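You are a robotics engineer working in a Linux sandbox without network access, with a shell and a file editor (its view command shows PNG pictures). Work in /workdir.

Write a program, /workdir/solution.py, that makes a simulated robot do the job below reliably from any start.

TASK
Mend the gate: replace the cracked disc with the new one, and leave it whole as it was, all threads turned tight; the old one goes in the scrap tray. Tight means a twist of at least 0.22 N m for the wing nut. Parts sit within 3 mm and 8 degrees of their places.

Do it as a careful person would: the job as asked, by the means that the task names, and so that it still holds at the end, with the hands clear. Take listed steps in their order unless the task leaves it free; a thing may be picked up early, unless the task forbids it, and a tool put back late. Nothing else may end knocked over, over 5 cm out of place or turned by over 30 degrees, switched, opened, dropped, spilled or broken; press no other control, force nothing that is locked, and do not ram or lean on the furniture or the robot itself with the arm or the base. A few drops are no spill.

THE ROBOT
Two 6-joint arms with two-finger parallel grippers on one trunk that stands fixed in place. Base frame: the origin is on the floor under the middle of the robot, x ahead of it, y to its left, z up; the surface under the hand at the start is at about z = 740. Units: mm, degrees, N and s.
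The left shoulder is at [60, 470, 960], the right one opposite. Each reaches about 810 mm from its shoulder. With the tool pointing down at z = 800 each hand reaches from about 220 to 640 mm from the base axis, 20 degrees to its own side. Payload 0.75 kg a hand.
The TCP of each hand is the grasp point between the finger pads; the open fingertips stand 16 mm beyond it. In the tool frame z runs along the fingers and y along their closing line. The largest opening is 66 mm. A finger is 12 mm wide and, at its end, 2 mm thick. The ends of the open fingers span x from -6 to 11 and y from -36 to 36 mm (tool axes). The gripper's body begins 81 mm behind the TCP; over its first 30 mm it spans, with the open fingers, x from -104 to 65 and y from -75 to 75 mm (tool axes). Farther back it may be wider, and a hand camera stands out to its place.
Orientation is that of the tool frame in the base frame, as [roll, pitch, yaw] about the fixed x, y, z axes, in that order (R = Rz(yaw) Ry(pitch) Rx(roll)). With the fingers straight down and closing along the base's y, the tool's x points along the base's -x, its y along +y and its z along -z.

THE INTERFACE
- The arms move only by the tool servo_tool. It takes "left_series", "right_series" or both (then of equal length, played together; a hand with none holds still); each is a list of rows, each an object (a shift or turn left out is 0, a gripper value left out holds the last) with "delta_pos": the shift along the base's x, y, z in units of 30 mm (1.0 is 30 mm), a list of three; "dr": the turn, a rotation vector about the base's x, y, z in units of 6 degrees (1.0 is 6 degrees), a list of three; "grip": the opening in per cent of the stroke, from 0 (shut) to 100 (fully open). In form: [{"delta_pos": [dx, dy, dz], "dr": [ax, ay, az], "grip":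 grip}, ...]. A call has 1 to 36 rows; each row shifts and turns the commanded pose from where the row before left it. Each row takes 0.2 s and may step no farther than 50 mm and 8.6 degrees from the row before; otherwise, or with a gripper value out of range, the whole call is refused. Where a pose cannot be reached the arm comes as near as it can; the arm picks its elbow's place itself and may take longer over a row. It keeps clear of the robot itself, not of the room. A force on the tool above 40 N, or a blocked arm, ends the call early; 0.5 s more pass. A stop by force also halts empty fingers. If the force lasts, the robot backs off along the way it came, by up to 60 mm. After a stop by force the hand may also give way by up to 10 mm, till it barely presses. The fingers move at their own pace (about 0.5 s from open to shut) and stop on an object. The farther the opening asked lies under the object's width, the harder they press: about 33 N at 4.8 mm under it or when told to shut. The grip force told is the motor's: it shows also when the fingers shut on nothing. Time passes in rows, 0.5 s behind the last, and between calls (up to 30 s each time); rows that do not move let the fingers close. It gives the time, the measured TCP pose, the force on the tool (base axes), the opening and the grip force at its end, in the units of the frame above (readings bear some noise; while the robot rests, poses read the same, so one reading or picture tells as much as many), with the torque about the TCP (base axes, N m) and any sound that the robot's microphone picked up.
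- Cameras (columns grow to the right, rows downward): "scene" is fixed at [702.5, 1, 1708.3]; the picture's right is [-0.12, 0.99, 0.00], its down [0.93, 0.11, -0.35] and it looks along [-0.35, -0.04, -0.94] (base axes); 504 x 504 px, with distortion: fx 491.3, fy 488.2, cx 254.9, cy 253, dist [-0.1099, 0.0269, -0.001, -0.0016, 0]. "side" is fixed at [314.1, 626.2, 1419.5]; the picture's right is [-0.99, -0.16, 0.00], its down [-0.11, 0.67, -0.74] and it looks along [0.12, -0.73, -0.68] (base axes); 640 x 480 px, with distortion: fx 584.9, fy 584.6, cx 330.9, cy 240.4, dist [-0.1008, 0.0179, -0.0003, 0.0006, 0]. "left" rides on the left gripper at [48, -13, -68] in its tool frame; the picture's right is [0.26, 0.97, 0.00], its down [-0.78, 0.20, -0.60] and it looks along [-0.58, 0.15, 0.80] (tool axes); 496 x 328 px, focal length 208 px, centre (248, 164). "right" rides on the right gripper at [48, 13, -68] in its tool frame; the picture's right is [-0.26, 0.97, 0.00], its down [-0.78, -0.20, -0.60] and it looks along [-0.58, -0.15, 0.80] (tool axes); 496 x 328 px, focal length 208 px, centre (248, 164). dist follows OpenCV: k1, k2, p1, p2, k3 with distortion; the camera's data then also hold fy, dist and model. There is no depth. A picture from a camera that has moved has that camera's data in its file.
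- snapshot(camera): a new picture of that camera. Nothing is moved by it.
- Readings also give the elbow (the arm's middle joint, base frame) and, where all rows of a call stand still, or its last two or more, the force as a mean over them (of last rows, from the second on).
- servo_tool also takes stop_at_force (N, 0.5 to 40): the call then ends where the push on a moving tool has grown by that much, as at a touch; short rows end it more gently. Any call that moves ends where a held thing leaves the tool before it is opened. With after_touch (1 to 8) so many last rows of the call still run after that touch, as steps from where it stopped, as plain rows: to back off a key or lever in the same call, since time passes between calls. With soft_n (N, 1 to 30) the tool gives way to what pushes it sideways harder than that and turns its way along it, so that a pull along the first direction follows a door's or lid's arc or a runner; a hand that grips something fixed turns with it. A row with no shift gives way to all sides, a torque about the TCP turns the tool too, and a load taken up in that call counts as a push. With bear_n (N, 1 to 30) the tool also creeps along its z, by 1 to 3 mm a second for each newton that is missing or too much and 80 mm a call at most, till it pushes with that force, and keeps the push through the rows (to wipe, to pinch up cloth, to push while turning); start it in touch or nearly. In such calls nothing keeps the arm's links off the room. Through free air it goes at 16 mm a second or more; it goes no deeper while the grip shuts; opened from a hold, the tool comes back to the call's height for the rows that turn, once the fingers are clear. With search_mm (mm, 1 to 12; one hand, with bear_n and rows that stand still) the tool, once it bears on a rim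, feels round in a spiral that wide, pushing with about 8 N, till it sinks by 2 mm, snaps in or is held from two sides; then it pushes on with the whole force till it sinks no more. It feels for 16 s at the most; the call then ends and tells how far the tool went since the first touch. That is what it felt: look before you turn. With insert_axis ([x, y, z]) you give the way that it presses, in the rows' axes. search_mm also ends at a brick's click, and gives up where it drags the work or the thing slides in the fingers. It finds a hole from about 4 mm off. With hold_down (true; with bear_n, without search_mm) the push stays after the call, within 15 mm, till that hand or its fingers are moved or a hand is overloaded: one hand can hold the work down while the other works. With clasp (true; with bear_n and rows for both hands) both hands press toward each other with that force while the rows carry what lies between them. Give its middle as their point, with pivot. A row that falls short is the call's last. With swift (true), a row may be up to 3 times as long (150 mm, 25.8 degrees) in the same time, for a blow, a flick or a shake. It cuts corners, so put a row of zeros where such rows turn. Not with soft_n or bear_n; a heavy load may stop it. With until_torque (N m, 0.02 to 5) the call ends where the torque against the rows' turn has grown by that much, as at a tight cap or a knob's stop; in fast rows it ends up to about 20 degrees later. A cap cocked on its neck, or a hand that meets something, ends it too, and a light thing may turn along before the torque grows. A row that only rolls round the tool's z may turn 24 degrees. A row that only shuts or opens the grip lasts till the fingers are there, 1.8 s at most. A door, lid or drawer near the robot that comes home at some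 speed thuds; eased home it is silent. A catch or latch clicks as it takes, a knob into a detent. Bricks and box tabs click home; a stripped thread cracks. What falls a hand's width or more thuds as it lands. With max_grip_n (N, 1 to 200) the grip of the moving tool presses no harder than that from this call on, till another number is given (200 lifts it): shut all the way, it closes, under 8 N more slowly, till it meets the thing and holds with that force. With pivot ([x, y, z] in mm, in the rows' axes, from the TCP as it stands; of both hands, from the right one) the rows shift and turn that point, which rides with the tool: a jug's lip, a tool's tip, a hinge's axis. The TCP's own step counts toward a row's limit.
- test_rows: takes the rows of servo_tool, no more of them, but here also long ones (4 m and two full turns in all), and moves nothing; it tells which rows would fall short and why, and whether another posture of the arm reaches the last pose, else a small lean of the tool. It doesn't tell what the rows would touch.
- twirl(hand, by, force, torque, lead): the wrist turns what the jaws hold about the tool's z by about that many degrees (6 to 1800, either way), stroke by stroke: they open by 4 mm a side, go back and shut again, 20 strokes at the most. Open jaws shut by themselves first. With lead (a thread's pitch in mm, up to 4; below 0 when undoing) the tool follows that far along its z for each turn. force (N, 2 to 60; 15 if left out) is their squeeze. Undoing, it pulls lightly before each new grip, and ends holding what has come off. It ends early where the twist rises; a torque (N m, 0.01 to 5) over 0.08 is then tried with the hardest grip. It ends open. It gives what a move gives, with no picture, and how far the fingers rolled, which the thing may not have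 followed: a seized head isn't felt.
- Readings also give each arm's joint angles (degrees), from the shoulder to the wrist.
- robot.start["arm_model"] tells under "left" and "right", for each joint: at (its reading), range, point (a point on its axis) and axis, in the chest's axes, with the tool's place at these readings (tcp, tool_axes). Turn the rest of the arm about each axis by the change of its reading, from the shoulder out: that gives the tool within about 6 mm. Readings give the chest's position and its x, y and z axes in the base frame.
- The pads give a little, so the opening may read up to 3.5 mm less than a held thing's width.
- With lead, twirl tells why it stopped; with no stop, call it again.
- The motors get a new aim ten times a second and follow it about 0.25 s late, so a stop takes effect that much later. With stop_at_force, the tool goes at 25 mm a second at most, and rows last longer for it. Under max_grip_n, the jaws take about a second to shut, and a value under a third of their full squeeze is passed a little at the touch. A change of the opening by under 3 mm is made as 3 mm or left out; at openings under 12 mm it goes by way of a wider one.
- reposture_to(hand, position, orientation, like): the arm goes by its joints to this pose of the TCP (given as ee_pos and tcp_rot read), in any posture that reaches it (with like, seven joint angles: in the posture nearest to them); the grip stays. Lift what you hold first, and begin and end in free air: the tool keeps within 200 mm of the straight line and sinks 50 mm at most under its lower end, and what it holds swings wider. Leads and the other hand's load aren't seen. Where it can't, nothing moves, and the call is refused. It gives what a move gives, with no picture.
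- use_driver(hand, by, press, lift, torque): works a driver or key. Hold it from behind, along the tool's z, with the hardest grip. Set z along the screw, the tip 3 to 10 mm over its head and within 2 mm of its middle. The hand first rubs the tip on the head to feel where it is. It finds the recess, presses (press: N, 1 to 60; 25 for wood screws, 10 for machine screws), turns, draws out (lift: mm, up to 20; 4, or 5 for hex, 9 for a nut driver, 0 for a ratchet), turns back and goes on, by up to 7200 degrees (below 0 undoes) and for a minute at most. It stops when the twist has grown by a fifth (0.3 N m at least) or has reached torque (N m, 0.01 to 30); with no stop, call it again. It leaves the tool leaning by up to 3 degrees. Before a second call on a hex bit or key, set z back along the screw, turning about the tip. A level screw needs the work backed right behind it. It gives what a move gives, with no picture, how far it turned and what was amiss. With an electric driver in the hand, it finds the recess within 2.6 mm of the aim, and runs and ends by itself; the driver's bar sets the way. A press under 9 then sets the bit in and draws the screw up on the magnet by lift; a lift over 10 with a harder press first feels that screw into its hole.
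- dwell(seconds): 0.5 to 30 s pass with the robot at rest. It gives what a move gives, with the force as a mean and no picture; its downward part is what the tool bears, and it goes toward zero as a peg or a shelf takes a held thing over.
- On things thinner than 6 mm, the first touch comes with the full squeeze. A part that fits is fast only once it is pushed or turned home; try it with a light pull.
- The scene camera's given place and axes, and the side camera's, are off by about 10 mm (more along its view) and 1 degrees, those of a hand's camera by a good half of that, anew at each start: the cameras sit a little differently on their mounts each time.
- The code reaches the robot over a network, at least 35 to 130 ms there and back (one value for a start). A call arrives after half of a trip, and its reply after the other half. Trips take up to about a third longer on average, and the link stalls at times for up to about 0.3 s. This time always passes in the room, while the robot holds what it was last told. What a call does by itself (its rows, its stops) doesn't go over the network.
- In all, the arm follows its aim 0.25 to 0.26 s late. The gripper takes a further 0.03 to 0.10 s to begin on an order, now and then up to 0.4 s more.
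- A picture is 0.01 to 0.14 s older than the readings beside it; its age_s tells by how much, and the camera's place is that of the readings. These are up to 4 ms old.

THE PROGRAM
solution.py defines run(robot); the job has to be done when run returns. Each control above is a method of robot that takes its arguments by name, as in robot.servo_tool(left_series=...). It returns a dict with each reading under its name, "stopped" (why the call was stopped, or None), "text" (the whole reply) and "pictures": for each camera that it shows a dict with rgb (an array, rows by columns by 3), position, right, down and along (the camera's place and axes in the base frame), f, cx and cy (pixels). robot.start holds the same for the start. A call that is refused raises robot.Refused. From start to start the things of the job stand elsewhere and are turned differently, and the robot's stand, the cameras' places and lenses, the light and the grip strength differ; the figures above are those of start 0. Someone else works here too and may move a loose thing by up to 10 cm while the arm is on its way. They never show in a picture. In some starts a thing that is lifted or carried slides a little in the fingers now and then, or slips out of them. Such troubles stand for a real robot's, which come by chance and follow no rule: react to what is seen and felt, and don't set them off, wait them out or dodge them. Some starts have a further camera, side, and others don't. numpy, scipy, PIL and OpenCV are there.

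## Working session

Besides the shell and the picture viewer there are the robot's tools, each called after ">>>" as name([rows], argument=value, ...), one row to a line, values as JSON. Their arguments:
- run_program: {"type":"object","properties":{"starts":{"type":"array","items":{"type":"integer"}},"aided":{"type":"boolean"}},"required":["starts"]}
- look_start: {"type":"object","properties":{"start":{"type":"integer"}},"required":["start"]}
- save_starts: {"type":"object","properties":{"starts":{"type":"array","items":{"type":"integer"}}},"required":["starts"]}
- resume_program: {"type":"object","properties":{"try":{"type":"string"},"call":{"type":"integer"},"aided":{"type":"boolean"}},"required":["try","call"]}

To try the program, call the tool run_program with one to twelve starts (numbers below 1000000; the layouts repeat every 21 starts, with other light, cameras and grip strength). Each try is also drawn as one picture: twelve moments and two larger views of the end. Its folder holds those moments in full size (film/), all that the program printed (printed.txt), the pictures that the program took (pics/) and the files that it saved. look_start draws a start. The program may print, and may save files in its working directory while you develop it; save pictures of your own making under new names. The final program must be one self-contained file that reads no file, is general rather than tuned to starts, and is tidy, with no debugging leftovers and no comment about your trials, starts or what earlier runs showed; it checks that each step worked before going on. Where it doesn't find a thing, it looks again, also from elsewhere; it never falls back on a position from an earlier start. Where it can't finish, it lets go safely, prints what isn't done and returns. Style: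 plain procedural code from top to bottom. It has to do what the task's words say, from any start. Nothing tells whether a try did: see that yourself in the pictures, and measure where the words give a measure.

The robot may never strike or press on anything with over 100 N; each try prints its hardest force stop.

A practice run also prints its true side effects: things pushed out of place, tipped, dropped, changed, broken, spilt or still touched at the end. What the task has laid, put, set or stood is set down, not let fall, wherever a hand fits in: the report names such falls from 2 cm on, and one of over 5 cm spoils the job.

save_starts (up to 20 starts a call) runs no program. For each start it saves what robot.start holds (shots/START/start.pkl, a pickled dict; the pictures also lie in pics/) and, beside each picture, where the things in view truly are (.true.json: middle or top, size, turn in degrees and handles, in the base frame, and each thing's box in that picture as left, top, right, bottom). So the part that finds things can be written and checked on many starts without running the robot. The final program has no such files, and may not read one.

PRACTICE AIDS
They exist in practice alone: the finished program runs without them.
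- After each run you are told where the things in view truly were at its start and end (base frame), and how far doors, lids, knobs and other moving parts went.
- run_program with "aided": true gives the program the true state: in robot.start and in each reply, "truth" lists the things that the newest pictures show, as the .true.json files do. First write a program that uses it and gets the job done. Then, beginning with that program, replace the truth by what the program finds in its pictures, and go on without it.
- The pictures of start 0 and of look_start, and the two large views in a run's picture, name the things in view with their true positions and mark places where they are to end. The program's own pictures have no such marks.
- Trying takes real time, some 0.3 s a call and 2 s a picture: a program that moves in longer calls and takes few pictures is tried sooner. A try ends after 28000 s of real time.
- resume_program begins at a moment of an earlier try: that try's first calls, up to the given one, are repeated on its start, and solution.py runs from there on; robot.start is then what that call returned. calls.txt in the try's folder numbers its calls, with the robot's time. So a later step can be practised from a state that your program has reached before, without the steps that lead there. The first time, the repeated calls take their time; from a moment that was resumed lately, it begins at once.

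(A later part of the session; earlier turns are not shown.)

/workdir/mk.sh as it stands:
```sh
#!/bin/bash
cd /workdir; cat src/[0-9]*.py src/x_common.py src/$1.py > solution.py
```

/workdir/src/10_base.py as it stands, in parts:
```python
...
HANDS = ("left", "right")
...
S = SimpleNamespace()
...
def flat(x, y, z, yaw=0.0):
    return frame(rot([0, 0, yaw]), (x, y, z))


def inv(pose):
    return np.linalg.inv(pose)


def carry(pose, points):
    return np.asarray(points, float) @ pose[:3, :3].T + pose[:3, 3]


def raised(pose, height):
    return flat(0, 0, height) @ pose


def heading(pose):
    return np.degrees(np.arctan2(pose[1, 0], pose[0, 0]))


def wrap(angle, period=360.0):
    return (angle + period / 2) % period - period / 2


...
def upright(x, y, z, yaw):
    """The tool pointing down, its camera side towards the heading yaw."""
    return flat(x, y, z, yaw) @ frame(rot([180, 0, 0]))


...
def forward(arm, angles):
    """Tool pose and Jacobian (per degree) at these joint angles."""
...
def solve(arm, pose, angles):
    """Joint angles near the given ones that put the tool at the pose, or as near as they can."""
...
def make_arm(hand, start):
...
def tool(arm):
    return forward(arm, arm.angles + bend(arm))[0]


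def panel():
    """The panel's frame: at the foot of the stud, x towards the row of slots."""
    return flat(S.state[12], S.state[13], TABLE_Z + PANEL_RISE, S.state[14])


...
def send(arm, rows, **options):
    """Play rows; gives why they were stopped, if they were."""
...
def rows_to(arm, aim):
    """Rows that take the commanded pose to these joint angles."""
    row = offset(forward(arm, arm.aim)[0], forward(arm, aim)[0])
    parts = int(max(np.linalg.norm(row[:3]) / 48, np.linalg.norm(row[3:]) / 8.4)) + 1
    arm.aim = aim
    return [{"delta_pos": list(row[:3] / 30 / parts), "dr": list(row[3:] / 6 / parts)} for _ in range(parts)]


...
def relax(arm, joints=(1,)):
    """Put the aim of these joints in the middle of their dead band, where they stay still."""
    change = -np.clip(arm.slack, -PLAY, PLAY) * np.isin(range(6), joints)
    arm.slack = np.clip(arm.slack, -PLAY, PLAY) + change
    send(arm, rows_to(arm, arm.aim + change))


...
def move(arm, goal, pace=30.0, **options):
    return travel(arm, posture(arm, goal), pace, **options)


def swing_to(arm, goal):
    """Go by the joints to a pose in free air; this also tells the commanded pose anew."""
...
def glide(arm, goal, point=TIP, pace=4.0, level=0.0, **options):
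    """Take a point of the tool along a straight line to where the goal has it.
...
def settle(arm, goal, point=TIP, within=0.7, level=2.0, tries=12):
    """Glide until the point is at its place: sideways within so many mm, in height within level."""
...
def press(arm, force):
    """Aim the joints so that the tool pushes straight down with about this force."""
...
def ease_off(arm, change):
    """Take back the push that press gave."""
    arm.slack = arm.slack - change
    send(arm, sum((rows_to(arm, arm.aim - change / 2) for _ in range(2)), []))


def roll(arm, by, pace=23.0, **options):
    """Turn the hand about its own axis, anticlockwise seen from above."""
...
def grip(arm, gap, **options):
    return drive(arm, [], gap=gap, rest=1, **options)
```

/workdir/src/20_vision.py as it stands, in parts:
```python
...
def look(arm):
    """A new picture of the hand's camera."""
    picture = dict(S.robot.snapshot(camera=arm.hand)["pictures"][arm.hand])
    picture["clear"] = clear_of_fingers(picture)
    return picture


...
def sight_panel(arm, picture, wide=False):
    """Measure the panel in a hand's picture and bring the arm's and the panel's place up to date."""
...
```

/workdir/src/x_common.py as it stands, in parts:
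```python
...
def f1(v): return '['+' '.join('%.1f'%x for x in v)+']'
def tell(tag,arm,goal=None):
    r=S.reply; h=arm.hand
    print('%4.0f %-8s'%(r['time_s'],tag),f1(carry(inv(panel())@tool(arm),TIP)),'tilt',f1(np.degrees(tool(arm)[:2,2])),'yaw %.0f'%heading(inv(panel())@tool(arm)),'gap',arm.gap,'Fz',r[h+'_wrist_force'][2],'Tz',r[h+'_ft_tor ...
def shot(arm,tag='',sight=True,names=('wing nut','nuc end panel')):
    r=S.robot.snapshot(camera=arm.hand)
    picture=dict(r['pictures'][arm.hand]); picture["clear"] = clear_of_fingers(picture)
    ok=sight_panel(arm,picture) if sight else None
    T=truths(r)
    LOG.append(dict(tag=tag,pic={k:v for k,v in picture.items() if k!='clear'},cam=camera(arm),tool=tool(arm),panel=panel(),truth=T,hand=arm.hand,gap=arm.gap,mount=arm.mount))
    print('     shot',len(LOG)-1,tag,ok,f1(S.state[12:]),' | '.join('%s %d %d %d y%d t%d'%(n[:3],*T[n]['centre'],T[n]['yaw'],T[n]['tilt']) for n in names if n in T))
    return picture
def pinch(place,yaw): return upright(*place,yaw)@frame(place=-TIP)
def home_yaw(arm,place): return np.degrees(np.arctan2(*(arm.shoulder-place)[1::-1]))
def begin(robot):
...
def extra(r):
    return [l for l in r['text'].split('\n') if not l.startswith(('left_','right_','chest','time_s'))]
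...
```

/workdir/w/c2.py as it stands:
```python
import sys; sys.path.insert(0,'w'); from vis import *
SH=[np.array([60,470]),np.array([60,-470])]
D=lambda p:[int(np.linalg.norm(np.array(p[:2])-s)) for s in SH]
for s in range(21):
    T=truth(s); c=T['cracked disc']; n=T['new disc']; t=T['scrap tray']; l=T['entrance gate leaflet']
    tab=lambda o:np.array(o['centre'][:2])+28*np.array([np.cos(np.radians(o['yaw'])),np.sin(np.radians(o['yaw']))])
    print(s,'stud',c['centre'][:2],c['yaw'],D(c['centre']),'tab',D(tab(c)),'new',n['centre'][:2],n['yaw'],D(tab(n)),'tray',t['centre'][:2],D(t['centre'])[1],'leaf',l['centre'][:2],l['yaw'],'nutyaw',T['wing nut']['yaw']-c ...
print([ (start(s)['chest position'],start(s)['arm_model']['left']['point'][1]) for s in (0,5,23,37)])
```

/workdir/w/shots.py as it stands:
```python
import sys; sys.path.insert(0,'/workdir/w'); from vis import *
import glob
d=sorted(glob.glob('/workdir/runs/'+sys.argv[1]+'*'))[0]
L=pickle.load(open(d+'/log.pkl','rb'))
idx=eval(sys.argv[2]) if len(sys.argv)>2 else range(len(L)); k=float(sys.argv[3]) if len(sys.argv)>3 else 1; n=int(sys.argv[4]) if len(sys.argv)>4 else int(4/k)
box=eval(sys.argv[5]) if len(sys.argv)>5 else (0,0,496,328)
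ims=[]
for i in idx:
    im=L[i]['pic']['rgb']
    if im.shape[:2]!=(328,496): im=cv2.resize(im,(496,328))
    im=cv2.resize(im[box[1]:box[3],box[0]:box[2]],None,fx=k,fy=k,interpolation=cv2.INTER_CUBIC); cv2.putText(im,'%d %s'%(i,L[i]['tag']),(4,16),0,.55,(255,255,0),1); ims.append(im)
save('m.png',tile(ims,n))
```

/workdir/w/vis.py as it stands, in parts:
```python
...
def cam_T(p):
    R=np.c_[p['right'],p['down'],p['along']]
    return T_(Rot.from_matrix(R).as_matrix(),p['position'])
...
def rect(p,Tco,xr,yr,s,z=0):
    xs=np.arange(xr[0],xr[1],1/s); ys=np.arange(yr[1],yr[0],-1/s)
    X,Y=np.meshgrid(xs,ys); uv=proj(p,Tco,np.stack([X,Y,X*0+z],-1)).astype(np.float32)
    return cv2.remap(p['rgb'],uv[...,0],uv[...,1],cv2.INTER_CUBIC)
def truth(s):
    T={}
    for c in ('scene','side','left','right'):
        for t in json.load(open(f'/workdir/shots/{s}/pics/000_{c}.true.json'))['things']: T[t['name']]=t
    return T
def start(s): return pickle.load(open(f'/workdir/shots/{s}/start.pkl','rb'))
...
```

View /workdir/w/m.png

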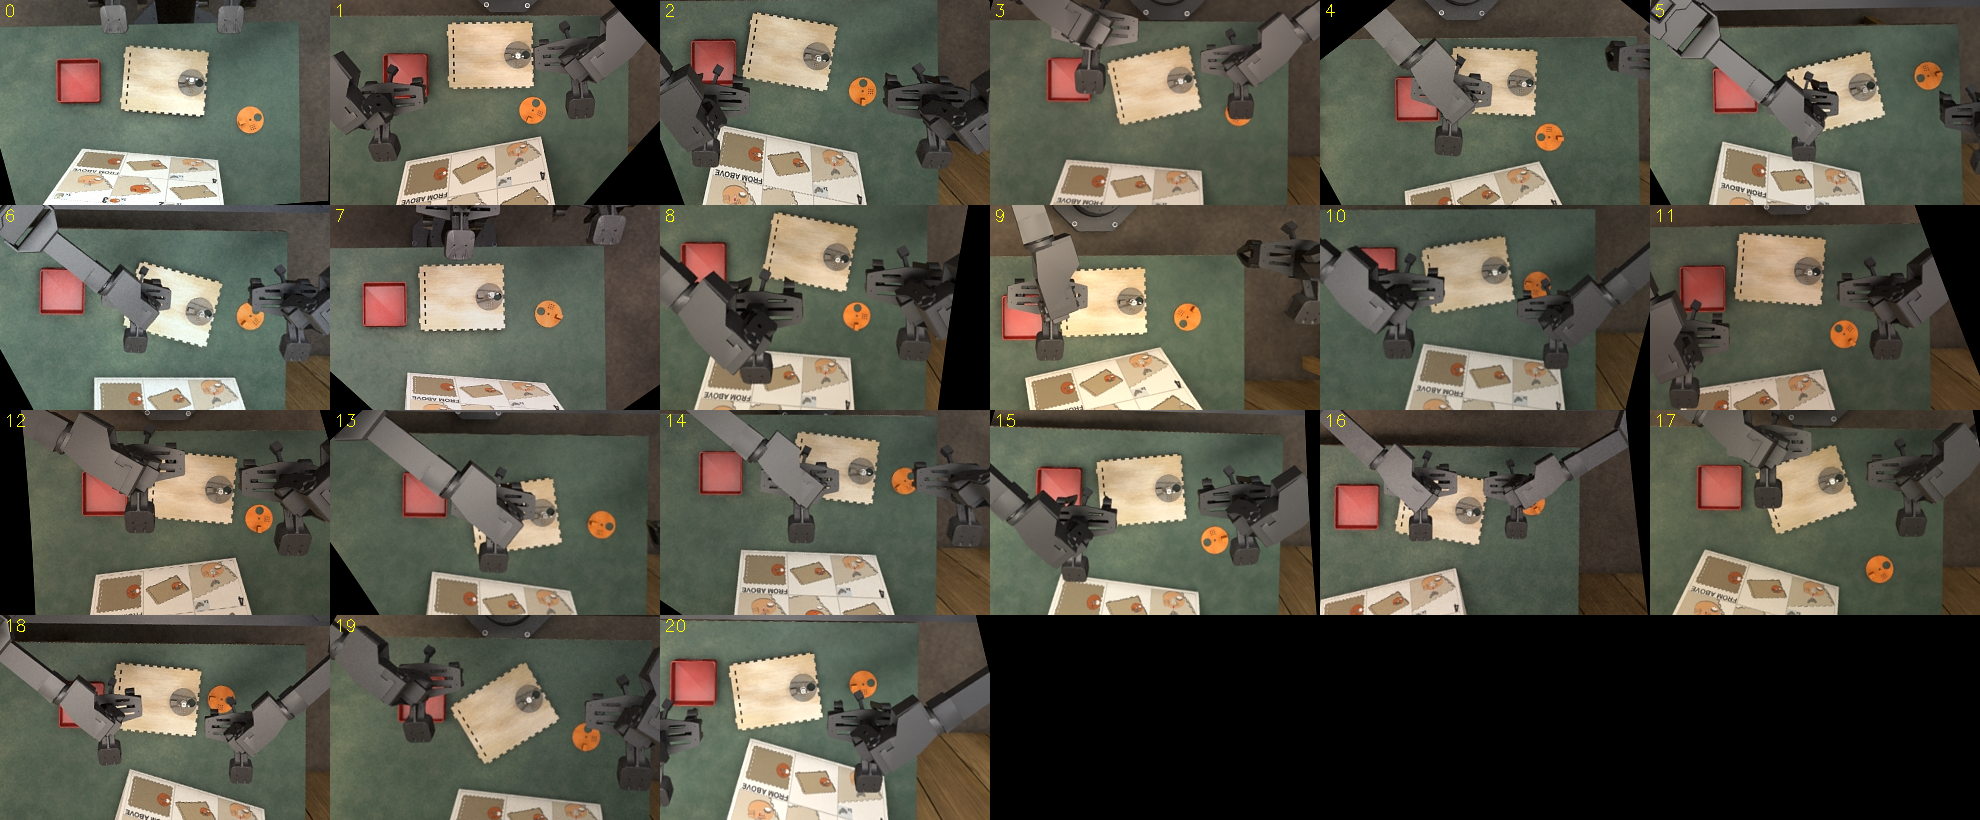

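```bash
cd /workdir && sed -i "s/l=T\['entrance gate leaflet'\]/l=T.get('entrance gate leaflet',{'centre':[0,0],'yaw':0})/; s/,'nutyaw',T\['wing nut'\]\['yaw'\]-c\['yaw'\]//" w/c2.py && python w/c2.py | sed 's/\.0//g'
```

```text
0 stud [434, 48] -95 [563, 638] tab [583, 615] new [547, 228] -72 [563, 834] tray [425, -295] 404 leaf [745, -91] -95
1 stud [363, 42] -89 [524, 594] tab [547, 571] new [534, 87] -24 [636, 739] tray [425, -295] 404 leaf [747, -77] -79
2 stud [361, -40] -100 [592, 524] tab [613, 499] new [471, 100] -4 [575, 717] tray [375, -345] 338 leaf [707, -145] -102
3 stud [424, 45] -78 [559, 630] tab [584, 611] new [525, 226] -111 [529, 809] tray [425, -295] 404 leaf [0, 0] 0
4 stud [429, 68] -93 [545, 652] tab [565, 628] new [599, 155] 89 [611, 847] tray [475, -245] 472 leaf [0, 0] 0
5 stud [423, 82] -78 [531, 660] tab [555, 641] new [397, 283] 106 [366, 846] tray [425, -295] 404 leaf [0, 0] 0
6 stud [481, 110] -104 [553, 716] tab [566, 690] new [499, 268] -44 [509, 852] tray [425, -295] 404 leaf [0, 0] 0
7 stud [454, -31] -89 [637, 589] tab [659, 569] new [504, 154] 70 [538, 792] tray [475, -345] 433 leaf [0, 0] 0
8 stud [351, 3] -100 [550, 555] tab [571, 529] new [535, 66] -5 [646, 733] tray [375, -395] 323 leaf [0, 0] 0
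9 stud [481, -77] -88 [690, 575] tab [713, 557] new [533, 102] 146 [571, 740] tray [525, -395] 471 leaf [762, -168] -78
10 stud [380, 18] -81 [553, 583] tab [579, 563] new [429, 149] -103 [502, 694] tray [375, -345] 338 leaf [733, -7] -99
11 stud [379, -37] -95 [599, 537] tab [621, 514] new [571, 71] 44 [652, 772] tray [425, -345] 385 leaf [798, -190] -82
12 stud [418, 140] -95 [486, 707] tab [504, 682] new [509, 262] -4 [521, 872] tray [425, -195] 457 leaf [0, 0] 0
13 stud [475, 103] -81 [553, 707] tab [575, 687] new [514, 288] -102 [494, 857] tray [425, -245] 428 leaf [0, 0] 0
14 stud [367, 86] -96 [491, 635] tab [511, 609] new [399, 227] -51 [444, 763] tray [375, -345] 338 leaf [720, -76] -92
15 stud [412, 31] -84 [562, 612] tab [586, 591] new [570, 177] 108 [567, 839] tray [425, -295] 404 leaf [802, -88] -96
16 stud [485, -60] -98 [679, 590] tab [698, 568] new [460, 132] 32 [532, 748] tray [475, -395] 421 leaf [0, 0] 0
17 stud [401, 37] -70 [551, 611] tab [577, 594] new [671, 187] -59 [696, 889] tray [425, -295] 404 leaf [0, 0] 0
18 stud [415, 57] -95 [544, 635] tab [564, 611] new [411, 173] -98 [475, 706] tray [425, -245] 428 leaf [771, 75] -106
19 stud [421, 114] -58 [507, 686] tab [534, 674] new [535, 285] -12 [537, 902] tray [425, -195] 457 leaf [0, 0] 0
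20 stud [389, -71] -81 [633, 517] tab [659, 499] new [382, 111] -80 [506, 642] tray [375, -395] 323 leaf [695, -51] -106
[([0.1, 0.1, 960.1], [60, 470, 0]), ([-0, 0.2, 959.9], [60, 470, 0]), ([-0.1, 0, 960], [60, 470, 0]), ([-0.1, 0.1, 960], [60, 470, 0])]
```

```bash
cd /workdir && cat > w/c4.py <<'E'
import sys; sys.path.insert(0,'w'); from vis import *
R={}
for s in range(40):
    T=truth(s); d=start(s); c=T['cracked disc']; P=T_(Rz(c['yaw']),[*c['centre'][:2],757]); n=T['new disc']; N=T_(Rz(n['yaw']),[*n['centre'][:2],743]); t=T['scrap tray']; Y=T_(np.eye(3),[*t['centre'][:2],744])
    for cam,p in d['pictures'].items():
        C=np.linalg.inv(cam_T(p)); col={}
        for name,F,xr,yr in (('wood',P,(70,160),(-50,50)),('orange',N,(-20,20),(-20,20)),('red',Y,(-30,30),(-30,30)),('table',P,(-20,180),(130,160))):
            im=rect(p,C@F,xr,yr,.5).reshape(-1,3); ok=im.max(1)>50
            if ok.mean()>.8:
                m=np.median(im[ok],0)+4.; R.setdefault(name,[]).append([np.log(m[0]/m[1]),np.log(m[2]/m[1]),m.max()])
for k,v in R.items():
    v=np.array(v); print(k,len(v)); 
    for i in range(3): print('   ',np.percentile(v[:,i],[0,5,15,25,50,75,95,100]))
E
python w/c4.py
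```

```text
wood 120
    [0.   0.   0.06 0.08 0.11 0.13 0.16 0.2 ]
    [-0.26 -0.22 -0.2  -0.19 -0.18 -0.15 -0.08 -0.02]
    [113.   169.95 199.85 214.75 230.   249.   259.   259.  ]
orange 131
    [-0.15  0.04  0.33  0.43  0.53  0.58  0.63  0.68]
    [-1.   -0.92 -0.88 -0.84 -0.76 -0.58 -0.2  -0.04]
    [ 70.  106.  171.5 209.5 234.  252.5 258.  259. ]
red 109
    [0.02 0.3  0.59 0.62 0.73 0.82 0.96 1.  ]
    [-0.17 -0.16 -0.13 -0.12 -0.09 -0.07 -0.03 -0.01]
    [102.  152.4 176.  185.  203.  223.  249.2 259. ]
table 90
    [-0.18 -0.16 -0.14 -0.13 -0.1  -0.07 -0.04  0.17]
    [-0.26 -0.24 -0.22 -0.21 -0.19 -0.17 -0.14 -0.11]
    [ 64.    92.    99.35 103.5  112.5  124.   138.55 158.  ]
```

```bash
cd /workdir && python - <<'E'
import sys; sys.path.insert(0,'w'); from vis import *
for s in (0,3,6,9):
    p=start(s)['pictures']; print(s,p['scene']['rgb'][340:360,120:140].reshape(-1,3).mean(0), p['scene']['rgb'].dtype, list(p))
    T=truth(s); c=T['cracked disc']; P=T_(Rz(c['yaw']),[*c['centre'][:2],757]); q=p['scene']
    im=rect(q,np.linalg.inv(cam_T(q))@P,(-20,180),(130,160),.5); print(im.shape,np.median(im.reshape(-1,3),0))
E
```

```text
0 [101.71 118.67 106.08] uint8 ['scene', 'right', 'left', 'side']
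(15, 100, 3) [115. 134. 117.]
3 [52.62 53.13 47.16] uint8 ['scene', 'right', 'left', 'side']
(15, 100, 3) [ 95. 101.  83.]
6 [ 97.13 101.16 108.13] uint8 ['scene', 'right', 'left', 'side']
(15, 100, 3) [ 96. 116. 104.]
9 [70.58 63.93 56.47] uint8 ['scene', 'right', 'left', 'side']
(15, 100, 3) [115. 122.  94.]
```

```bash
cd /workdir && cat >> src/x_common.py <<'E'
def G(h,yaw,x=0,y=0): return pinch(carry(panel(),(x,y,h)),yaw)
def quiet(arm):
    return sight_panel(arm,look(arm))
def off_nut(arm):
    home=home_yaw(arm,panel()[:3,3])
    yaw=home-60+wrap(heading(panel())-(home-60),180)
    move(arm,G(70,yaw),gap=30); quiet(arm); move(arm,G(48,yaw),12); relax(arm); quiet(arm)
    settle(arm,G(40,yaw),within=1.5,level=4); quiet(arm)
    for k in range(14):
        settle(arm,G(22+min(k*.5,5),yaw),within=1.5)
        grip(arm,0)
        by=home+90-yaw
        if k==0:
            c=press(arm,8); roll(arm,60,8); ease_off(arm,c); by-=60
        roll(arm,by); grip(arm,46); roll(arm,-180); yaw=home-90; quiet(arm)
    return yaw
E
cat > src/x8.py <<'E'
def trial(arm,name,held,offs):
    yaw=heading(panel())+180
    point=held[:3,3]
    def over(h,dx=0,dy=0):
        g=upright(0,0,0,yaw); g[:3,3]=carry(panel(),(dx,dy,h))-carry(g,point); return g
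    def where(): return f1(carry(inv(panel())@tool(arm),point))
    for dx,dy,search in offs:
        swing_to(arm,over(65)); move(arm,over(42),8); relax(arm); shot(arm,name+' hover',names=(name,))
        settle(arm,over(34,dx,dy),point,.5); n=S.tries; shot(arm,name+' near',names=(name,)); a=where()
        glide(arm,over(21,dx,dy),point); quiet(arm); b=where()
        print(name,dx,dy,'n',n,a,'->',b,'Fz',S.reply[arm.hand+'_wrist_force'][2])
        if search:
            t=S.reply['time_s']; before=tool(arm)
            send(arm,[{}]*2,bear_n=search,search_mm=5); 
            p=forward(arm,arm.aim)[0]; p[:3,3]+=tool(arm)[:3,3]-before[:3,3]; arm.aim=solve(arm,p,arm.aim)
            print('   search',S.reply['time_s']-t,S.reply['stopped'],[l for l in extra(S.reply) if 'allow' not in l],S.reply[arm.hand+'_wrist_force'])
            shot(arm,name+' searched',names=(name,'nuc end panel')); print('   ->',where())
        h=carry(inv(panel())@tool(arm),point)[2]
        glide(arm,raised(tool(arm),45-h))
def park(arm,held,x,y,yaw):
    g=upright(0,0,0,yaw); g[:3,3]=carry(panel(),(x,y,0))-carry(g,held[:3,3])
    move(arm,raised(g,42)); move(arm,raised(g,12),8); glide(arm,raised(g,-3)); tell('down',arm); grip(arm,30); 
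    for h in (18,40):
        glide(arm,raised(g,h)); shot(arm,'parked',names=('wing nut','spacer'))
OFFS=[(0,0,0),(0,0,0),(2,0,8),(0,-3,8),(-2.5,1,4)]
def experiment(robot):
    arm,other=begin(robot)
    yaw=off_nut(arm)
    settle(arm,G(27,yaw),within=.7); shot(arm,'free'); grip(arm,0); held=inv(tool(arm))@panel()@flat(0,0,25); held[1,3]=0; print(held[:3,3])
    glide(arm,raised(tool(arm),20)); shot(arm,'lifted')
    trial(arm,'wing nut',held,OFFS)
    yaw=heading(panel())+180
    park(arm,held,-15,-68,yaw)
    move(arm,G(45,yaw),gap=34); relax(arm); shot(arm,'spacer'); settle(arm,G(30,yaw),level=4); settle(arm,G(8,yaw)); shot(arm,'spacer at'); grip(arm,0); tell('grip',arm)
    held=inv(tool(arm))@panel()@flat(0,0,3); held[1,3]=0; print(held[:3,3])
    glide(arm,raised(tool(arm),38)); shot(arm,'lifted',names=('spacer','nuc end panel'))
    trial(arm,'spacer',held,OFFS)
    park(arm,held,35,-70,yaw)
    yaw=heading(panel())+180
    move(arm,G(55,yaw,30),gap=28); relax(arm); shot(arm,'disc',names=('cracked disc',)); settle(arm,G(30,yaw,30),level=4); shot(arm,'disc',names=()); settle(arm,G(6,yaw,30)); shot(arm,'disc at',names=()); grip(arm,0); tell('grip',arm)
    held=inv(tool(arm))@panel(); held[1,3]=0; print(held[:3,3])
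    glide(arm,raised(tool(arm),40)); shot(arm,'lifted',names=('cracked disc','nuc end panel'))
    trial(arm,'cracked disc',held,OFFS)
    park(arm,held,90,20,yaw+40)
    for y in (0,90):
        move(arm,G(60,yaw+y)); shot(arm,'bare',names=()); move(arm,G(35,yaw+y)); shot(arm,'bare',names=())
E
./mk.sh x8
```

```text
(no output)
```

>>> run_program(starts=[1], aided=true)

```text
start 1: the program ran to its end; ended at 470 s after 406 calls; force stops 1, the hardest at 40 N; side effects: none; picture: runs/015_start1/film.png
truly, at the start (base frame, mm): nuc end panel middle [364.0, -39.0, 763.0], turned -89.0 degrees; new disc middle [534.0, 87.0, 749.0], turned -24.0 degrees; spacer middle [363.0, 42.0, 768.0], turned -89.0 degrees; wing nut middle [363.0, 42.0, 786.0], turned -89.0 degrees; cracked disc middle [363.0, 42.0, 766.0], turned -89.0 degrees; scrap top [425.0, -295.0, 744.0], turned -90.0 degrees; scrap tray middle [425.0, -295.0, 755.0], turned -90.0 degrees; entrance gate leaflet middle [747.0, -77.0, 873.0], turned -79.0 degrees
truly, at the end (base frame, mm): nuc end panel middle [309.0, -6.0, 763.0], turned -93.0 degrees; new disc middle [534.0, 87.0, 749.0], turned -24.0 degrees; spacer middle [326.0, -9.0, 768.0], turned -84.0 degrees; wing nut middle [326.0, -5.0, 786.0], turned 134.0 degrees; cracked disc middle [323.0, -11.0, 766.0], turned -54.0 degrees; scrap top [425.0, -295.0, 744.0], turned -90.0 degrees; scrap tray middle [425.0, -295.0, 755.0], turned -90.0 degrees; honey section middle [320.0, -665.0, 794.0], turned -88.0 degrees; honey section middle [408.0, -669.0, 794.0], turned -91.0 degrees; honey section middle [496.0, -665.0, 794.0], turned -89.0 degrees
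6 stopped in row 2 (left hand): it sank and bears again, or is held from two sides; the commanded pose is now the measured one ['the left tool went since the first touch: [0.7, -1.7, -6.1]', 'stops so far: 1, the hardest at 40 N', 'stopped in row 2 (left hand): it sank and bears again, or is held from two sides; the commanded pose is now the measured one'] [2.6, -2.8, 3.4]
     shot 45 cracked disc searched True [321.7 68.4 -93.1] cra 315 63 793 y-93 t14 | nuc 308 -9 763 y-93 t0
   -> [7.8 3.9 20.6]
     shot 46 cracked disc hover True [321.9 68.0 -93.3] cra 312 71 826 y-93 t13
     shot 47 cracked disc near True [322.0 68.3 -93.2] cra 309 71 807 y-94 t13
cracked disc 0 -3 n 4 [0.6 -3.3 33.8] -> [1.1 -2.3 23.6] Fz 0.0
   search 7.699999999999989 stopped in row 2 (left hand): it sank and bears again, or is held from two sides; the commanded pose is now the measured one ['the left tool went since the first touch: [-0.2, -1.0, -6.4]', 'stops so far: 1, the hardest at 40 N', 'stopped in row 2 (left hand): it sank and bears again, or is held from two sides; the commanded pose is now the measured one'] [2.5, -5.1, 4.1]
     shot 48 cracked disc searched True [321.1 68.3 -92.9] cra 313 62 792 y-92 t25 | nuc 308 -9 763 y-93 t0
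   -> [7.3 1.4 13.9]
     shot 49 cracked disc hover False [321.1 68.3 -92.9] cra 314 69 820 y-95 t28
     shot 50 cracked disc near False [321.1 68.3 -92.9] cra 312 71 810 y-94 t27
cracked disc -2.5 1 n 4 [-2.1 0.6 32.4] -> [-0.1 1.2 21.5] Fz -0.7
   search 10.5 stopped in row 2 (left hand): it sank and bears again, or is held from two sides; the commanded pose is now the measured one ['the left tool went since the first touch: [-0.2, 1.1, -5.8]', 'stops so far: 1, the hardest at 40 N', 'stopped in row 2 (left hand): it sank and bears again, or is held from two sides; the commanded pose is now the measured one'] [2.9, -5.9, 0.9]
     shot 51 cracked disc searched True [321.3 72.6 -92.9] cra 317 63 790 y-94 t33 | nuc 307 -4 763 y-93 t0
   -> [8.5 5.4 9.1]
 458 down     [116.0 39.5 12.3] tilt [0.7 -1.4] yaw -141 gap 10.8 Fz 18.5 Tz 0.01 lag -0.7 n 4  stops so far: 1, the hardest at 40 N
     shot 52 parked True [322.0 70.9 -92.8] win 331 -20 786 y-145 t0 | spa 328 -17 768 y-54 t0
     shot 53 parked True [322.3 70.4 -92.8] win 331 -20 786 y-145 t0 | spa 328 -17 768 y-54 t0
     shot 54 bare True [321.7 70.3 -92.4] 
     shot 55 bare True [321.8 70.7 -92.3] 
     shot 56 bare True [322.4 70.9 -92.4] 
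     shot 57 bare True [322.7 71.9 -92.6]
```

```bash
cd /workdir && grep -v -e ' hover' -e ' near' runs/015_start1/printed.txt | cut -c1-330 | head -48
```

```text
left 74 True [-0.13 -0.25 -0.06  2.52 -2.25  2.19]
right 75 True [-0.52 -0.25  0.08  2.35 -1.14 -5.67]
     shot 0 free True [369.0 37.2 -87.0] win 361 40 792 y-168 t0 | nuc 366 -41 763 y-87 t0
[  0.29   0.00  17.53]
     shot 1 lifted True [368.5 37.3 -86.9] win 361 42 798 y-168 t1 | nuc 366 -40 763 y-86 t0
wing nut 0 0 n 8 [0.4 -0.3 34.1] -> [2.9 1.7 28.9] Fz 2.9
wing nut 0 0 n 5 [0.7 -0.0 33.2] -> [1.7 0.3 28.8] Fz 9.7
wing nut 2 0 n 3 [2.1 -0.6 34.4] -> [6.4 2.4 28.8] Fz 3.3
   search 7.800000000000011 stopped in row 2 (left hand): it sank and bears again, or is held from two sides; the commanded pose is now the measured one ['the left tool went since the first touch: [3.2, 0.6, -9.9]', 'stopped in row 2 (left hand): it sank and bears again, or is held from two sides; the commanded pose is now the m
     shot 8 wing nut searched True [374.6 38.9 -87.8] win 369 32 786 y-110 t1 | nuc 369 -38 763 y-87 t0
   -> [10.5 3.6 18.7]
wing nut 0 -3 n 4 [0.5 -2.6 32.7] -> [0.8 -1.8 30.2] Fz -1.3
   search 14.0 stopped in row 2 (left hand): it sank and bears again, or is held from two sides; the commanded pose is now the measured one ['the left tool went since the first touch: [-0.2, -7.5, -10.2]', 'stopped in row 2 (left hand): it sank and bears again, or is held from two sides; the commanded pose is now the measured on
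     shot 11 wing nut searched True [375.6 41.1 -87.4] win 368 30 786 y-109 t1 | nuc 371 -36 763 y-87 t0
   -> [15.0 0.2 18.5]
wing nut -2.5 1 n 4 [-2.4 0.2 32.9] -> [-1.3 2.0 28.7] Fz 0.5
   search 17.69999999999999 None ['the left tool went since the first touch: [4.4, 10.0, -4.1]'] [-10.2, 11.9, 4.7]
     shot 14 wing nut searched True [382.3 50.9 -88.4] win 374 55 792 y-109 t0 | nuc 377 -26 763 y-88 t0
   -> [-0.3 -0.2 24.5]
 221 down     [-8.6 -64.3 19.6] tilt [1.0 -1.5] yaw 179 gap 11.9 Fz 1.4 Tz -0.01 lag -0.0 n 4  stops so far: 1, the hardest at 40 N
     shot 15 parked False [382.3 50.9 -88.4] win 309 61 792 y-111 t0 | spa 309 61 768 y-88 t0
     shot 16 parked False [382.3 50.9 -88.4] win 309 61 792 y-111 t0 | spa 309 61 768 y-88 t0
     shot 17 spacer False [382.3 50.9 -88.4] win 342 65 792 y-178 t0 | nuc 334 -16 763 y-96 t0
     shot 18 spacer at True [345.6 67.3 -95.0] win 336 71 792 y-174 t0 | nuc 329 -10 763 y-95 t0
 238 grip     [12.7 37.7 6.3] tilt [0.5 -0.4] yaw -174 gap 0.0 Fz 1.6 Tz 0.04 lag 0.2 n 4  stops so far: 1, the hardest at 40 N
[ 16.78   0.00  18.88]
     shot 19 lifted True [345.2 67.8 -94.9] spa 335 71 768 y-94 t0 | nuc 329 -9 763 y-94 t0
spacer 0 0 n 3 [-0.1 3.1 35.6] -> [0.5 0.0 22.9] Fz 1.9
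spacer 0 0 n 5 [0.1 0.3 32.6] -> [1.2 -0.7 18.4] Fz -0.1
spacer 2 0 n 2 [3.2 0.7 33.9] -> [1.4 -1.1 19.2] Fz -1.2
   search 18.0 None ['the left tool went since the first touch: [-10.8, -6.0, 0.1]', 'stops so far: 1, the hardest at 40 N'] [10.1, -12.6, 9.3]
     shot 26 spacer searched True [333.5 66.8 -94.2] spa 323 70 768 y-93 t0 | nuc 318 -10 763 y-94 t0
   -> [8.4 1.1 15.4]
spacer 0 -3 n 9 [2.7 1.3 34.4] -> [1.0 -3.6 21.1] Fz -1.1
   search 12.600000000000023 None ['the left tool went since the first touch: [-10.7, -2.5, 0.0]', 'stops so far: 1, the hardest at 40 N'] [8.3, -14.0, 10.2]
     shot 29 spacer searched True [319.7 66.8 -93.4] spa 309 70 768 y-92 t0 | nuc 305 -11 763 y-93 t0
   -> [5.3 -1.1 15.3]
spacer -2.5 1 n 3 [-3.5 1.2 33.0] -> [-3.2 1.3 32.6] Fz 18.3
   search 13.100000000000023 stopped in row 2 (left hand): it sank and bears again, or is held from two sides; the commanded pose is now the measured one ['the left tool went since the first touch: [1.7, -7.0, -17.0]', 'stops so far: 1, the hardest at 40 N', 'stopped in row 2 (left hand): it sank and bears again, or is held from
     shot 32 spacer searched True [323.5 67.5 -93.6] spa 314 71 768 y-93 t0 | nuc 309 -9 763 y-94 t0
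   -> [5.3 -1.1 15.6]
 351 down     [49.7 -69.0 0.9] tilt [0.1 0.0] yaw -175 gap 0.0 Fz 1.3 Tz 0.03 lag -0.1 n 3  stops so far: 1, the hardest at 40 N
     shot 33 parked True [322.7 67.7 -93.5] win 313 71 792 y-175 t0 | spa 314 71 768 y-93 t0
     shot 34 parked True [322.8 67.3 -93.6] win 313 71 792 y-175 t0 | spa 314 71 768 y-93 t0
     shot 35 disc True [322.8 67.5 -93.6] cra 313 71 766 y-94 t0
     shot 36 disc True [322.5 67.6 -93.6] 
     shot 37 disc at True [322.8 67.5 -93.6] 
 368 grip     [30.5 -0.1 5.4] tilt [0.3 -0.5] yaw 180 gap 10.8 Fz 2.6 Tz 0.04 lag 0.1 n 2  stops so far: 1, the hardest at 40 N
```

```bash
cd /workdir && grep -e 'wing nut hover' -e 'wing nut near' runs/015_start1/printed.txt | cut -c1-100; grep -A12 ' 368 grip' runs/015_start1/printed.txt | cut -c1-110;  python w/shots.py 015_start1 "[0,1,2,3,5,8,14,37,38,40,44,45]" 2 6 "(160,20,325,220)"
```

```text
     shot 2 wing nut hover True [369.8 37.4 -87.1] win 361 39 818 y-110 t1
     shot 3 wing nut near True [370.4 37.4 -87.2] win 361 40 801 y-110 t2
     shot 4 wing nut hover True [370.2 37.2 -87.2] win 361 40 820 y-110 t1
     shot 5 wing nut near True [370.5 37.2 -87.2] win 361 39 800 y-110 t0
     shot 6 wing nut hover True [370.5 36.8 -87.3] win 364 39 814 y-110 t1
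     shot 7 wing nut near True [370.7 37.1 -87.2] win 361 38 802 y-110 t1
     shot 9 wing nut hover True [374.3 39.1 -87.8] win 367 42 817 y-110 t1
     shot 10 wing nut near True [374.1 39.3 -87.8] win 363 42 800 y-110 t1
     shot 12 wing nut hover True [375.1 41.2 -87.4] win 370 46 819 y-110 t1
     shot 13 wing nut near True [375.4 40.9 -87.3] win 367 47 800 y-110 t1
 368 grip     [30.5 -0.1 5.4] tilt [0.3 -0.5] yaw 180 gap 10.8 Fz 2.6 Tz 0.04 lag 0.1 n 2  stops so far: 1, th
[ 30.59   0.00  21.12]
     shot 38 lifted False [322.8 67.5 -93.6] cra 314 70 804 y-94 t0 | nuc 308 -9 763 y-93 t0
     shot 39 cracked disc hover True [322.2 68.7 -93.3] cra 316 68 816 y-93 t1
     shot 40 cracked disc near False [322.2 68.7 -93.3] cra 313 72 800 y-94 t1
cracked disc 0 0 n 8 [0.4 0.5 34.3] -> [0.3 -0.4 21.3] Fz -1.7
     shot 41 cracked disc hover True [322.0 68.5 -93.2] cra 312 70 810 y-94 t0
     shot 42 cracked disc near False [322.0 68.5 -93.2] cra 312 72 800 y-94 t1
cracked disc 0 0 n 3 [0.2 0.1 33.7] -> [0.2 0.3 21.1] Fz -1.1
     shot 43 cracked disc hover True [321.5 68.4 -93.2] cra 312 71 813 y-94 t0
     shot 44 cracked disc near False [321.5 68.4 -93.2] cra 312 70 799 y-94 t1
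cracked disc 2 0 n 2 [2.5 0.0 33.0] -> [3.9 1.1 26.1] Fz -0.4
   search 3.1999999999999886 stopped in row 2 (left hand): it sank and bears again, or is held from two sides;
```

View /workdir/w/m.png

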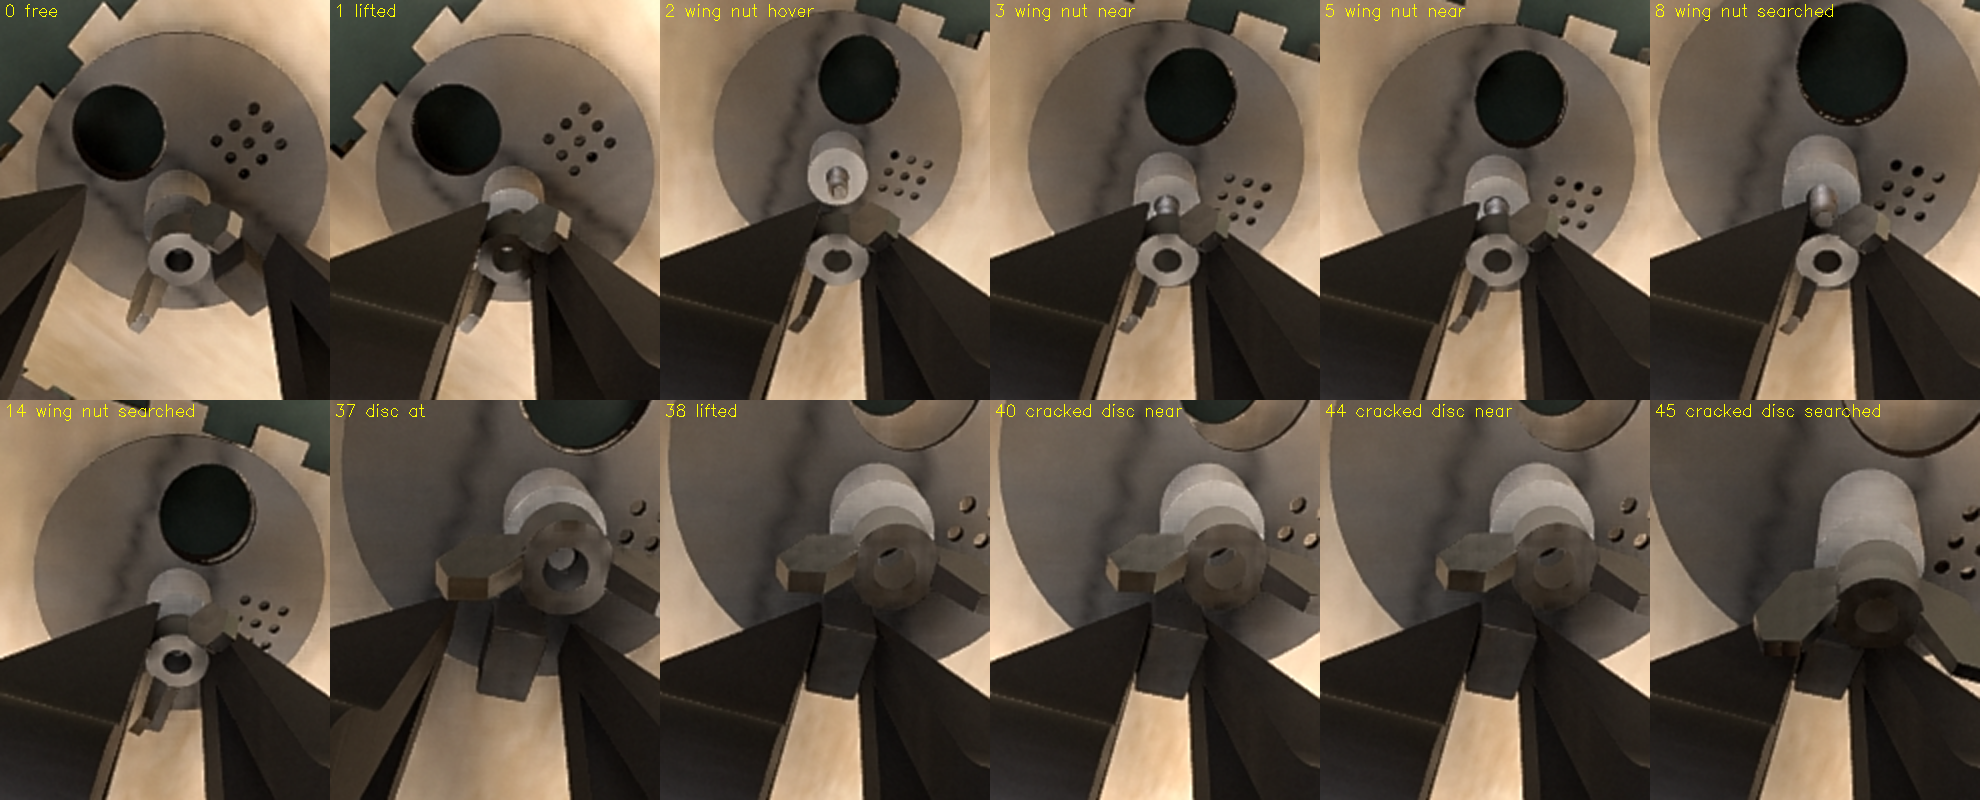

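```bash
cd /workdir && cat > src/x6.py <<'E'
def raw(arm,dq,n=5):
    send(arm,sum((rows_to(arm,arm.aim+np.array(dq)/n) for _ in range(n)),[])+[{}])
    return arm.aim-arm.angles
def experiment(robot):
    d=robot.start; S.robot=robot; S.reply=d
    S.arms=[make_arm(h,d) for h in HANDS]; S.state=np.zeros(15)
    for a in S.arms: swing_to(a,upright(380,a.side*430,1000,180))
    for arm in S.arms:
        for r in (380,480,560):
            g=upright(60+r*.8,arm.side*(470-r*.6),880,arm.side*140); swing_to(arm,g)
            dq=np.array([1,4,-4,2,2,3.]); raw(arm,dq/2)
            E=np.array([raw(arm,dq*s*k) for s,k in ((-1,1),(1,1),(-1,1.1),(1,1.1))]); up=E[1::2].mean(0); dn=E[::2].mean(0)
            print(arm.hand[0],r,'c',(up+dn)/2,'h',(up-dn)/2*np.sign(dq))
        swing_to(arm,upright(380,arm.side*430,1000,180))
E
./mk.sh x6
```

```text
(no output)
```

>>> run_program(starts=[1,7,30], aided=true)

```text
start 1: the program ran to its end; ended at 68 s after 40 calls; force stops 0; side effects: none; picture: runs/016_start1/film.png
truly, at the start (base frame, mm): nuc end panel middle [364.0, -39.0, 763.0], turned -89.0 degrees; new disc middle [534.0, 87.0, 749.0], turned -24.0 degrees; spacer middle [363.0, 42.0, 768.0], turned -89.0 degrees; wing nut middle [363.0, 42.0, 786.0], turned -89.0 degrees; cracked disc middle [363.0, 42.0, 766.0], turned -89.0 degrees; scrap top [425.0, -295.0, 744.0], turned -90.0 degrees; scrap tray middle [425.0, -295.0, 755.0], turned -90.0 degrees; entrance gate leaflet middle [747.0, -77.0, 873.0], turned -79.0 degrees
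truly, at the end (base frame, mm): nuc end panel middle [364.0, -39.0, 763.0], turned -89.0 degrees; new disc middle [534.0, 87.0, 749.0], turned -24.0 degrees; spacer middle [363.0, 42.0, 768.0], turned -89.0 degrees; wing nut middle [363.0, 42.0, 786.0], turned -89.0 degrees; cracked disc middle [363.0, 42.0, 766.0], turned -89.0 degrees; scrap top [425.0, -295.0, 744.0], turned -90.0 degrees; scrap tray middle [425.0, -295.0, 755.0], turned -90.0 degrees; honey section middle [408.0, -669.0, 794.0], turned -91.0 degrees; honey section middle [320.0, -665.0, 794.0], turned -88.0 degrees; honey section middle [496.0, -665.0, 794.0], turned -89.0 degrees; honey section middle [584.0, -669.0, 794.0], turned -92.0 degrees
l 380 c [-0.02 -1.08 -0.33  0.04  0.01  0.02] h [ 0.09  1.01  0.34  0.06  0.11  0.07]
l 480 c [-0.04 -1.47 -0.25  0.12 -0.13 -0.06] h [ 0.12  1.35  0.58  0.13  0.26  0.16]
l 560 c [-0.03 -1.58 -0.42  0.12 -0.03  0.11] h [ 0.05  1.42  0.50  0.18  0.18  0.09]
r 380 c [-0.06 -1.21 -0.19  0.07 -0.05 -0.06] h [ 0.15  0.93  0.44  0.16  0.20  0.24]
r 480 c [ 0.00 -1.42 -0.32  0.06 -0.06 -0.02] h [ 0.10  1.13  0.42  0.14  0.17  0.11]
r 560 c [ 0.02 -1.69 -0.26  0.07 -0.10  0.01] h [ 0.06  1.39  0.65  0.18  0.38  0.14]

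start 7: the program ran to its end; ended at 72 s after 40 calls; force stops 0; side effects: none; picture: runs/016_start7/film.png
truly, at the start (base frame, mm): nuc end panel middle [454.0, -112.0, 763.0], turned -89.0 degrees; new disc middle [504.0, 154.0, 749.0], turned 70.0 degrees; spacer middle [454.0, -31.0, 768.0], turned -89.0 degrees; wing nut middle [454.0, -31.0, 786.0], turned -89.0 degrees; cracked disc middle [454.0, -31.0, 766.0], turned -89.0 degrees; scrap top [475.0, -345.0, 744.0], turned -90.0 degrees; scrap tray middle [475.0, -345.0, 755.0], turned -90.0 degrees
truly, at the end (base frame, mm): nuc end panel middle [454.0, -112.0, 763.0], turned -89.0 degrees; new disc middle [504.0, 154.0, 749.0], turned 70.0 degrees; spacer middle [454.0, -31.0, 768.0], turned -89.0 degrees; wing nut middle [454.0, -31.0, 786.0], turned -89.0 degrees; cracked disc middle [454.0, -31.0, 766.0], turned -89.0 degrees; scrap top [475.0, -345.0, 744.0], turned -90.0 degrees; scrap tray middle [475.0, -345.0, 755.0], turned -90.0 degrees; honey section middle [370.0, -715.0, 794.0], turned -88.0 degrees; honey section middle [458.0, -719.0, 794.0], turned -91.0 degrees; honey section middle [546.0, -715.0, 794.0], turned -89.0 degrees; honey section middle [634.0, -719.0, 794.0], turned -92.0 degrees
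l 380 c [-0.07 -1.05 -0.30  0.01 -0.06 -0.06] h [ 0.18  1.01  0.51  0.04  0.23  0.27]
l 480 c [-0.01 -1.39 -0.42 -0.01  0.08 -0.09] h [ 0.09  0.99  0.31  0.25  0.13  0.09]
l 560 c [-0.02 -1.67 -0.30  0.04 -0.06 -0.04] h [ 0.16  1.36  0.66  0.12  0.30  0.18]
r 380 c [-0.14 -1.10 -0.26  0.10 -0.08 -0.20] h [ 0.12  0.92  0.38  0.12  0.24  0.14]
r 480 c [-0.03 -1.30 -0.49  0.19  0.15 -0.05] h [ 0.08  1.13  0.49  0.16  0.38  0.14]
r 560 c [-0.05 -1.69 -0.22 -0.04 -0.11 -0.06] h [ 0.10  1.39  0.70  0.14  0.39  0.22]

start 30: the program ran to its end; ended at 68 s after 40 calls; force stops 0; side effects: none; picture: runs/016_start30/film.png
truly, at the start (base frame, mm): nuc end panel middle [483.0, -158.0, 763.0], turned -88.0 degrees; new disc middle [533.0, 102.0, 749.0], turned 146.0 degrees; spacer middle [481.0, -77.0, 768.0], turned -88.0 degrees; wing nut middle [481.0, -77.0, 786.0], turned -88.0 degrees; cracked disc middle [481.0, -77.0, 766.0], turned -88.0 degrees; scrap top [525.0, -395.0, 744.0], turned -90.0 degrees; scrap tray middle [525.0, -395.0, 755.0], turned -90.0 degrees; entrance gate leaflet middle [762.0, -168.0, 873.0], turned -78.0 degrees
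truly, at the end (base frame, mm): nuc end panel middle [483.0, -158.0, 763.0], turned -88.0 degrees; new disc middle [533.0, 102.0, 749.0], turned 146.0 degrees; spacer middle [481.0, -77.0, 768.0], turned -88.0 degrees; wing nut middle [481.0, -77.0, 786.0], turned -88.0 degrees; cracked disc middle [481.0, -77.0, 766.0], turned -88.0 degrees; scrap top [525.0, -395.0, 744.0], turned -90.0 degrees; scrap tray middle [525.0, -395.0, 755.0], turned -90.0 degrees; honey section middle [420.0, -765.0, 794.0], turned -88.0 degrees; honey section middle [508.0, -769.0, 794.0], turned -91.0 degrees; honey section middle [596.0, -765.0, 794.0], turned -89.0 degrees
l 380 c [-0.02 -0.93 -0.51  0.03  0.09 -0.15] h [ 0.16  0.84  0.35  0.13  0.19  0.02]
l 480 c [ 0.05 -1.28 -0.54 -0.03  0.19 -0.02] h [ 0.22  1.13  0.43  0.12  0.15  0.22]
l 560 c [ 0.05 -1.73 -0.27 -0.10 -0.11  0.07] h [ 0.18  1.32  0.56  0.16  0.32  0.11]
r 380 c [-0.15 -1.13 -0.29 -0.03 -0.01 -0.23] h [ 0.19  0.98  0.63  0.13  0.37  0.23]
r 480 c [-0.05 -1.33 -0.41  0.10  0.01 -0.09] h [ 0.17  1.13  0.63  0.20  0.40  0.31]
r 560 c [ 0.05 -1.61 -0.38 -0.07  0.05  0.01] h [ 0.15  1.20  0.37  0.22  0.13  0.23]
```

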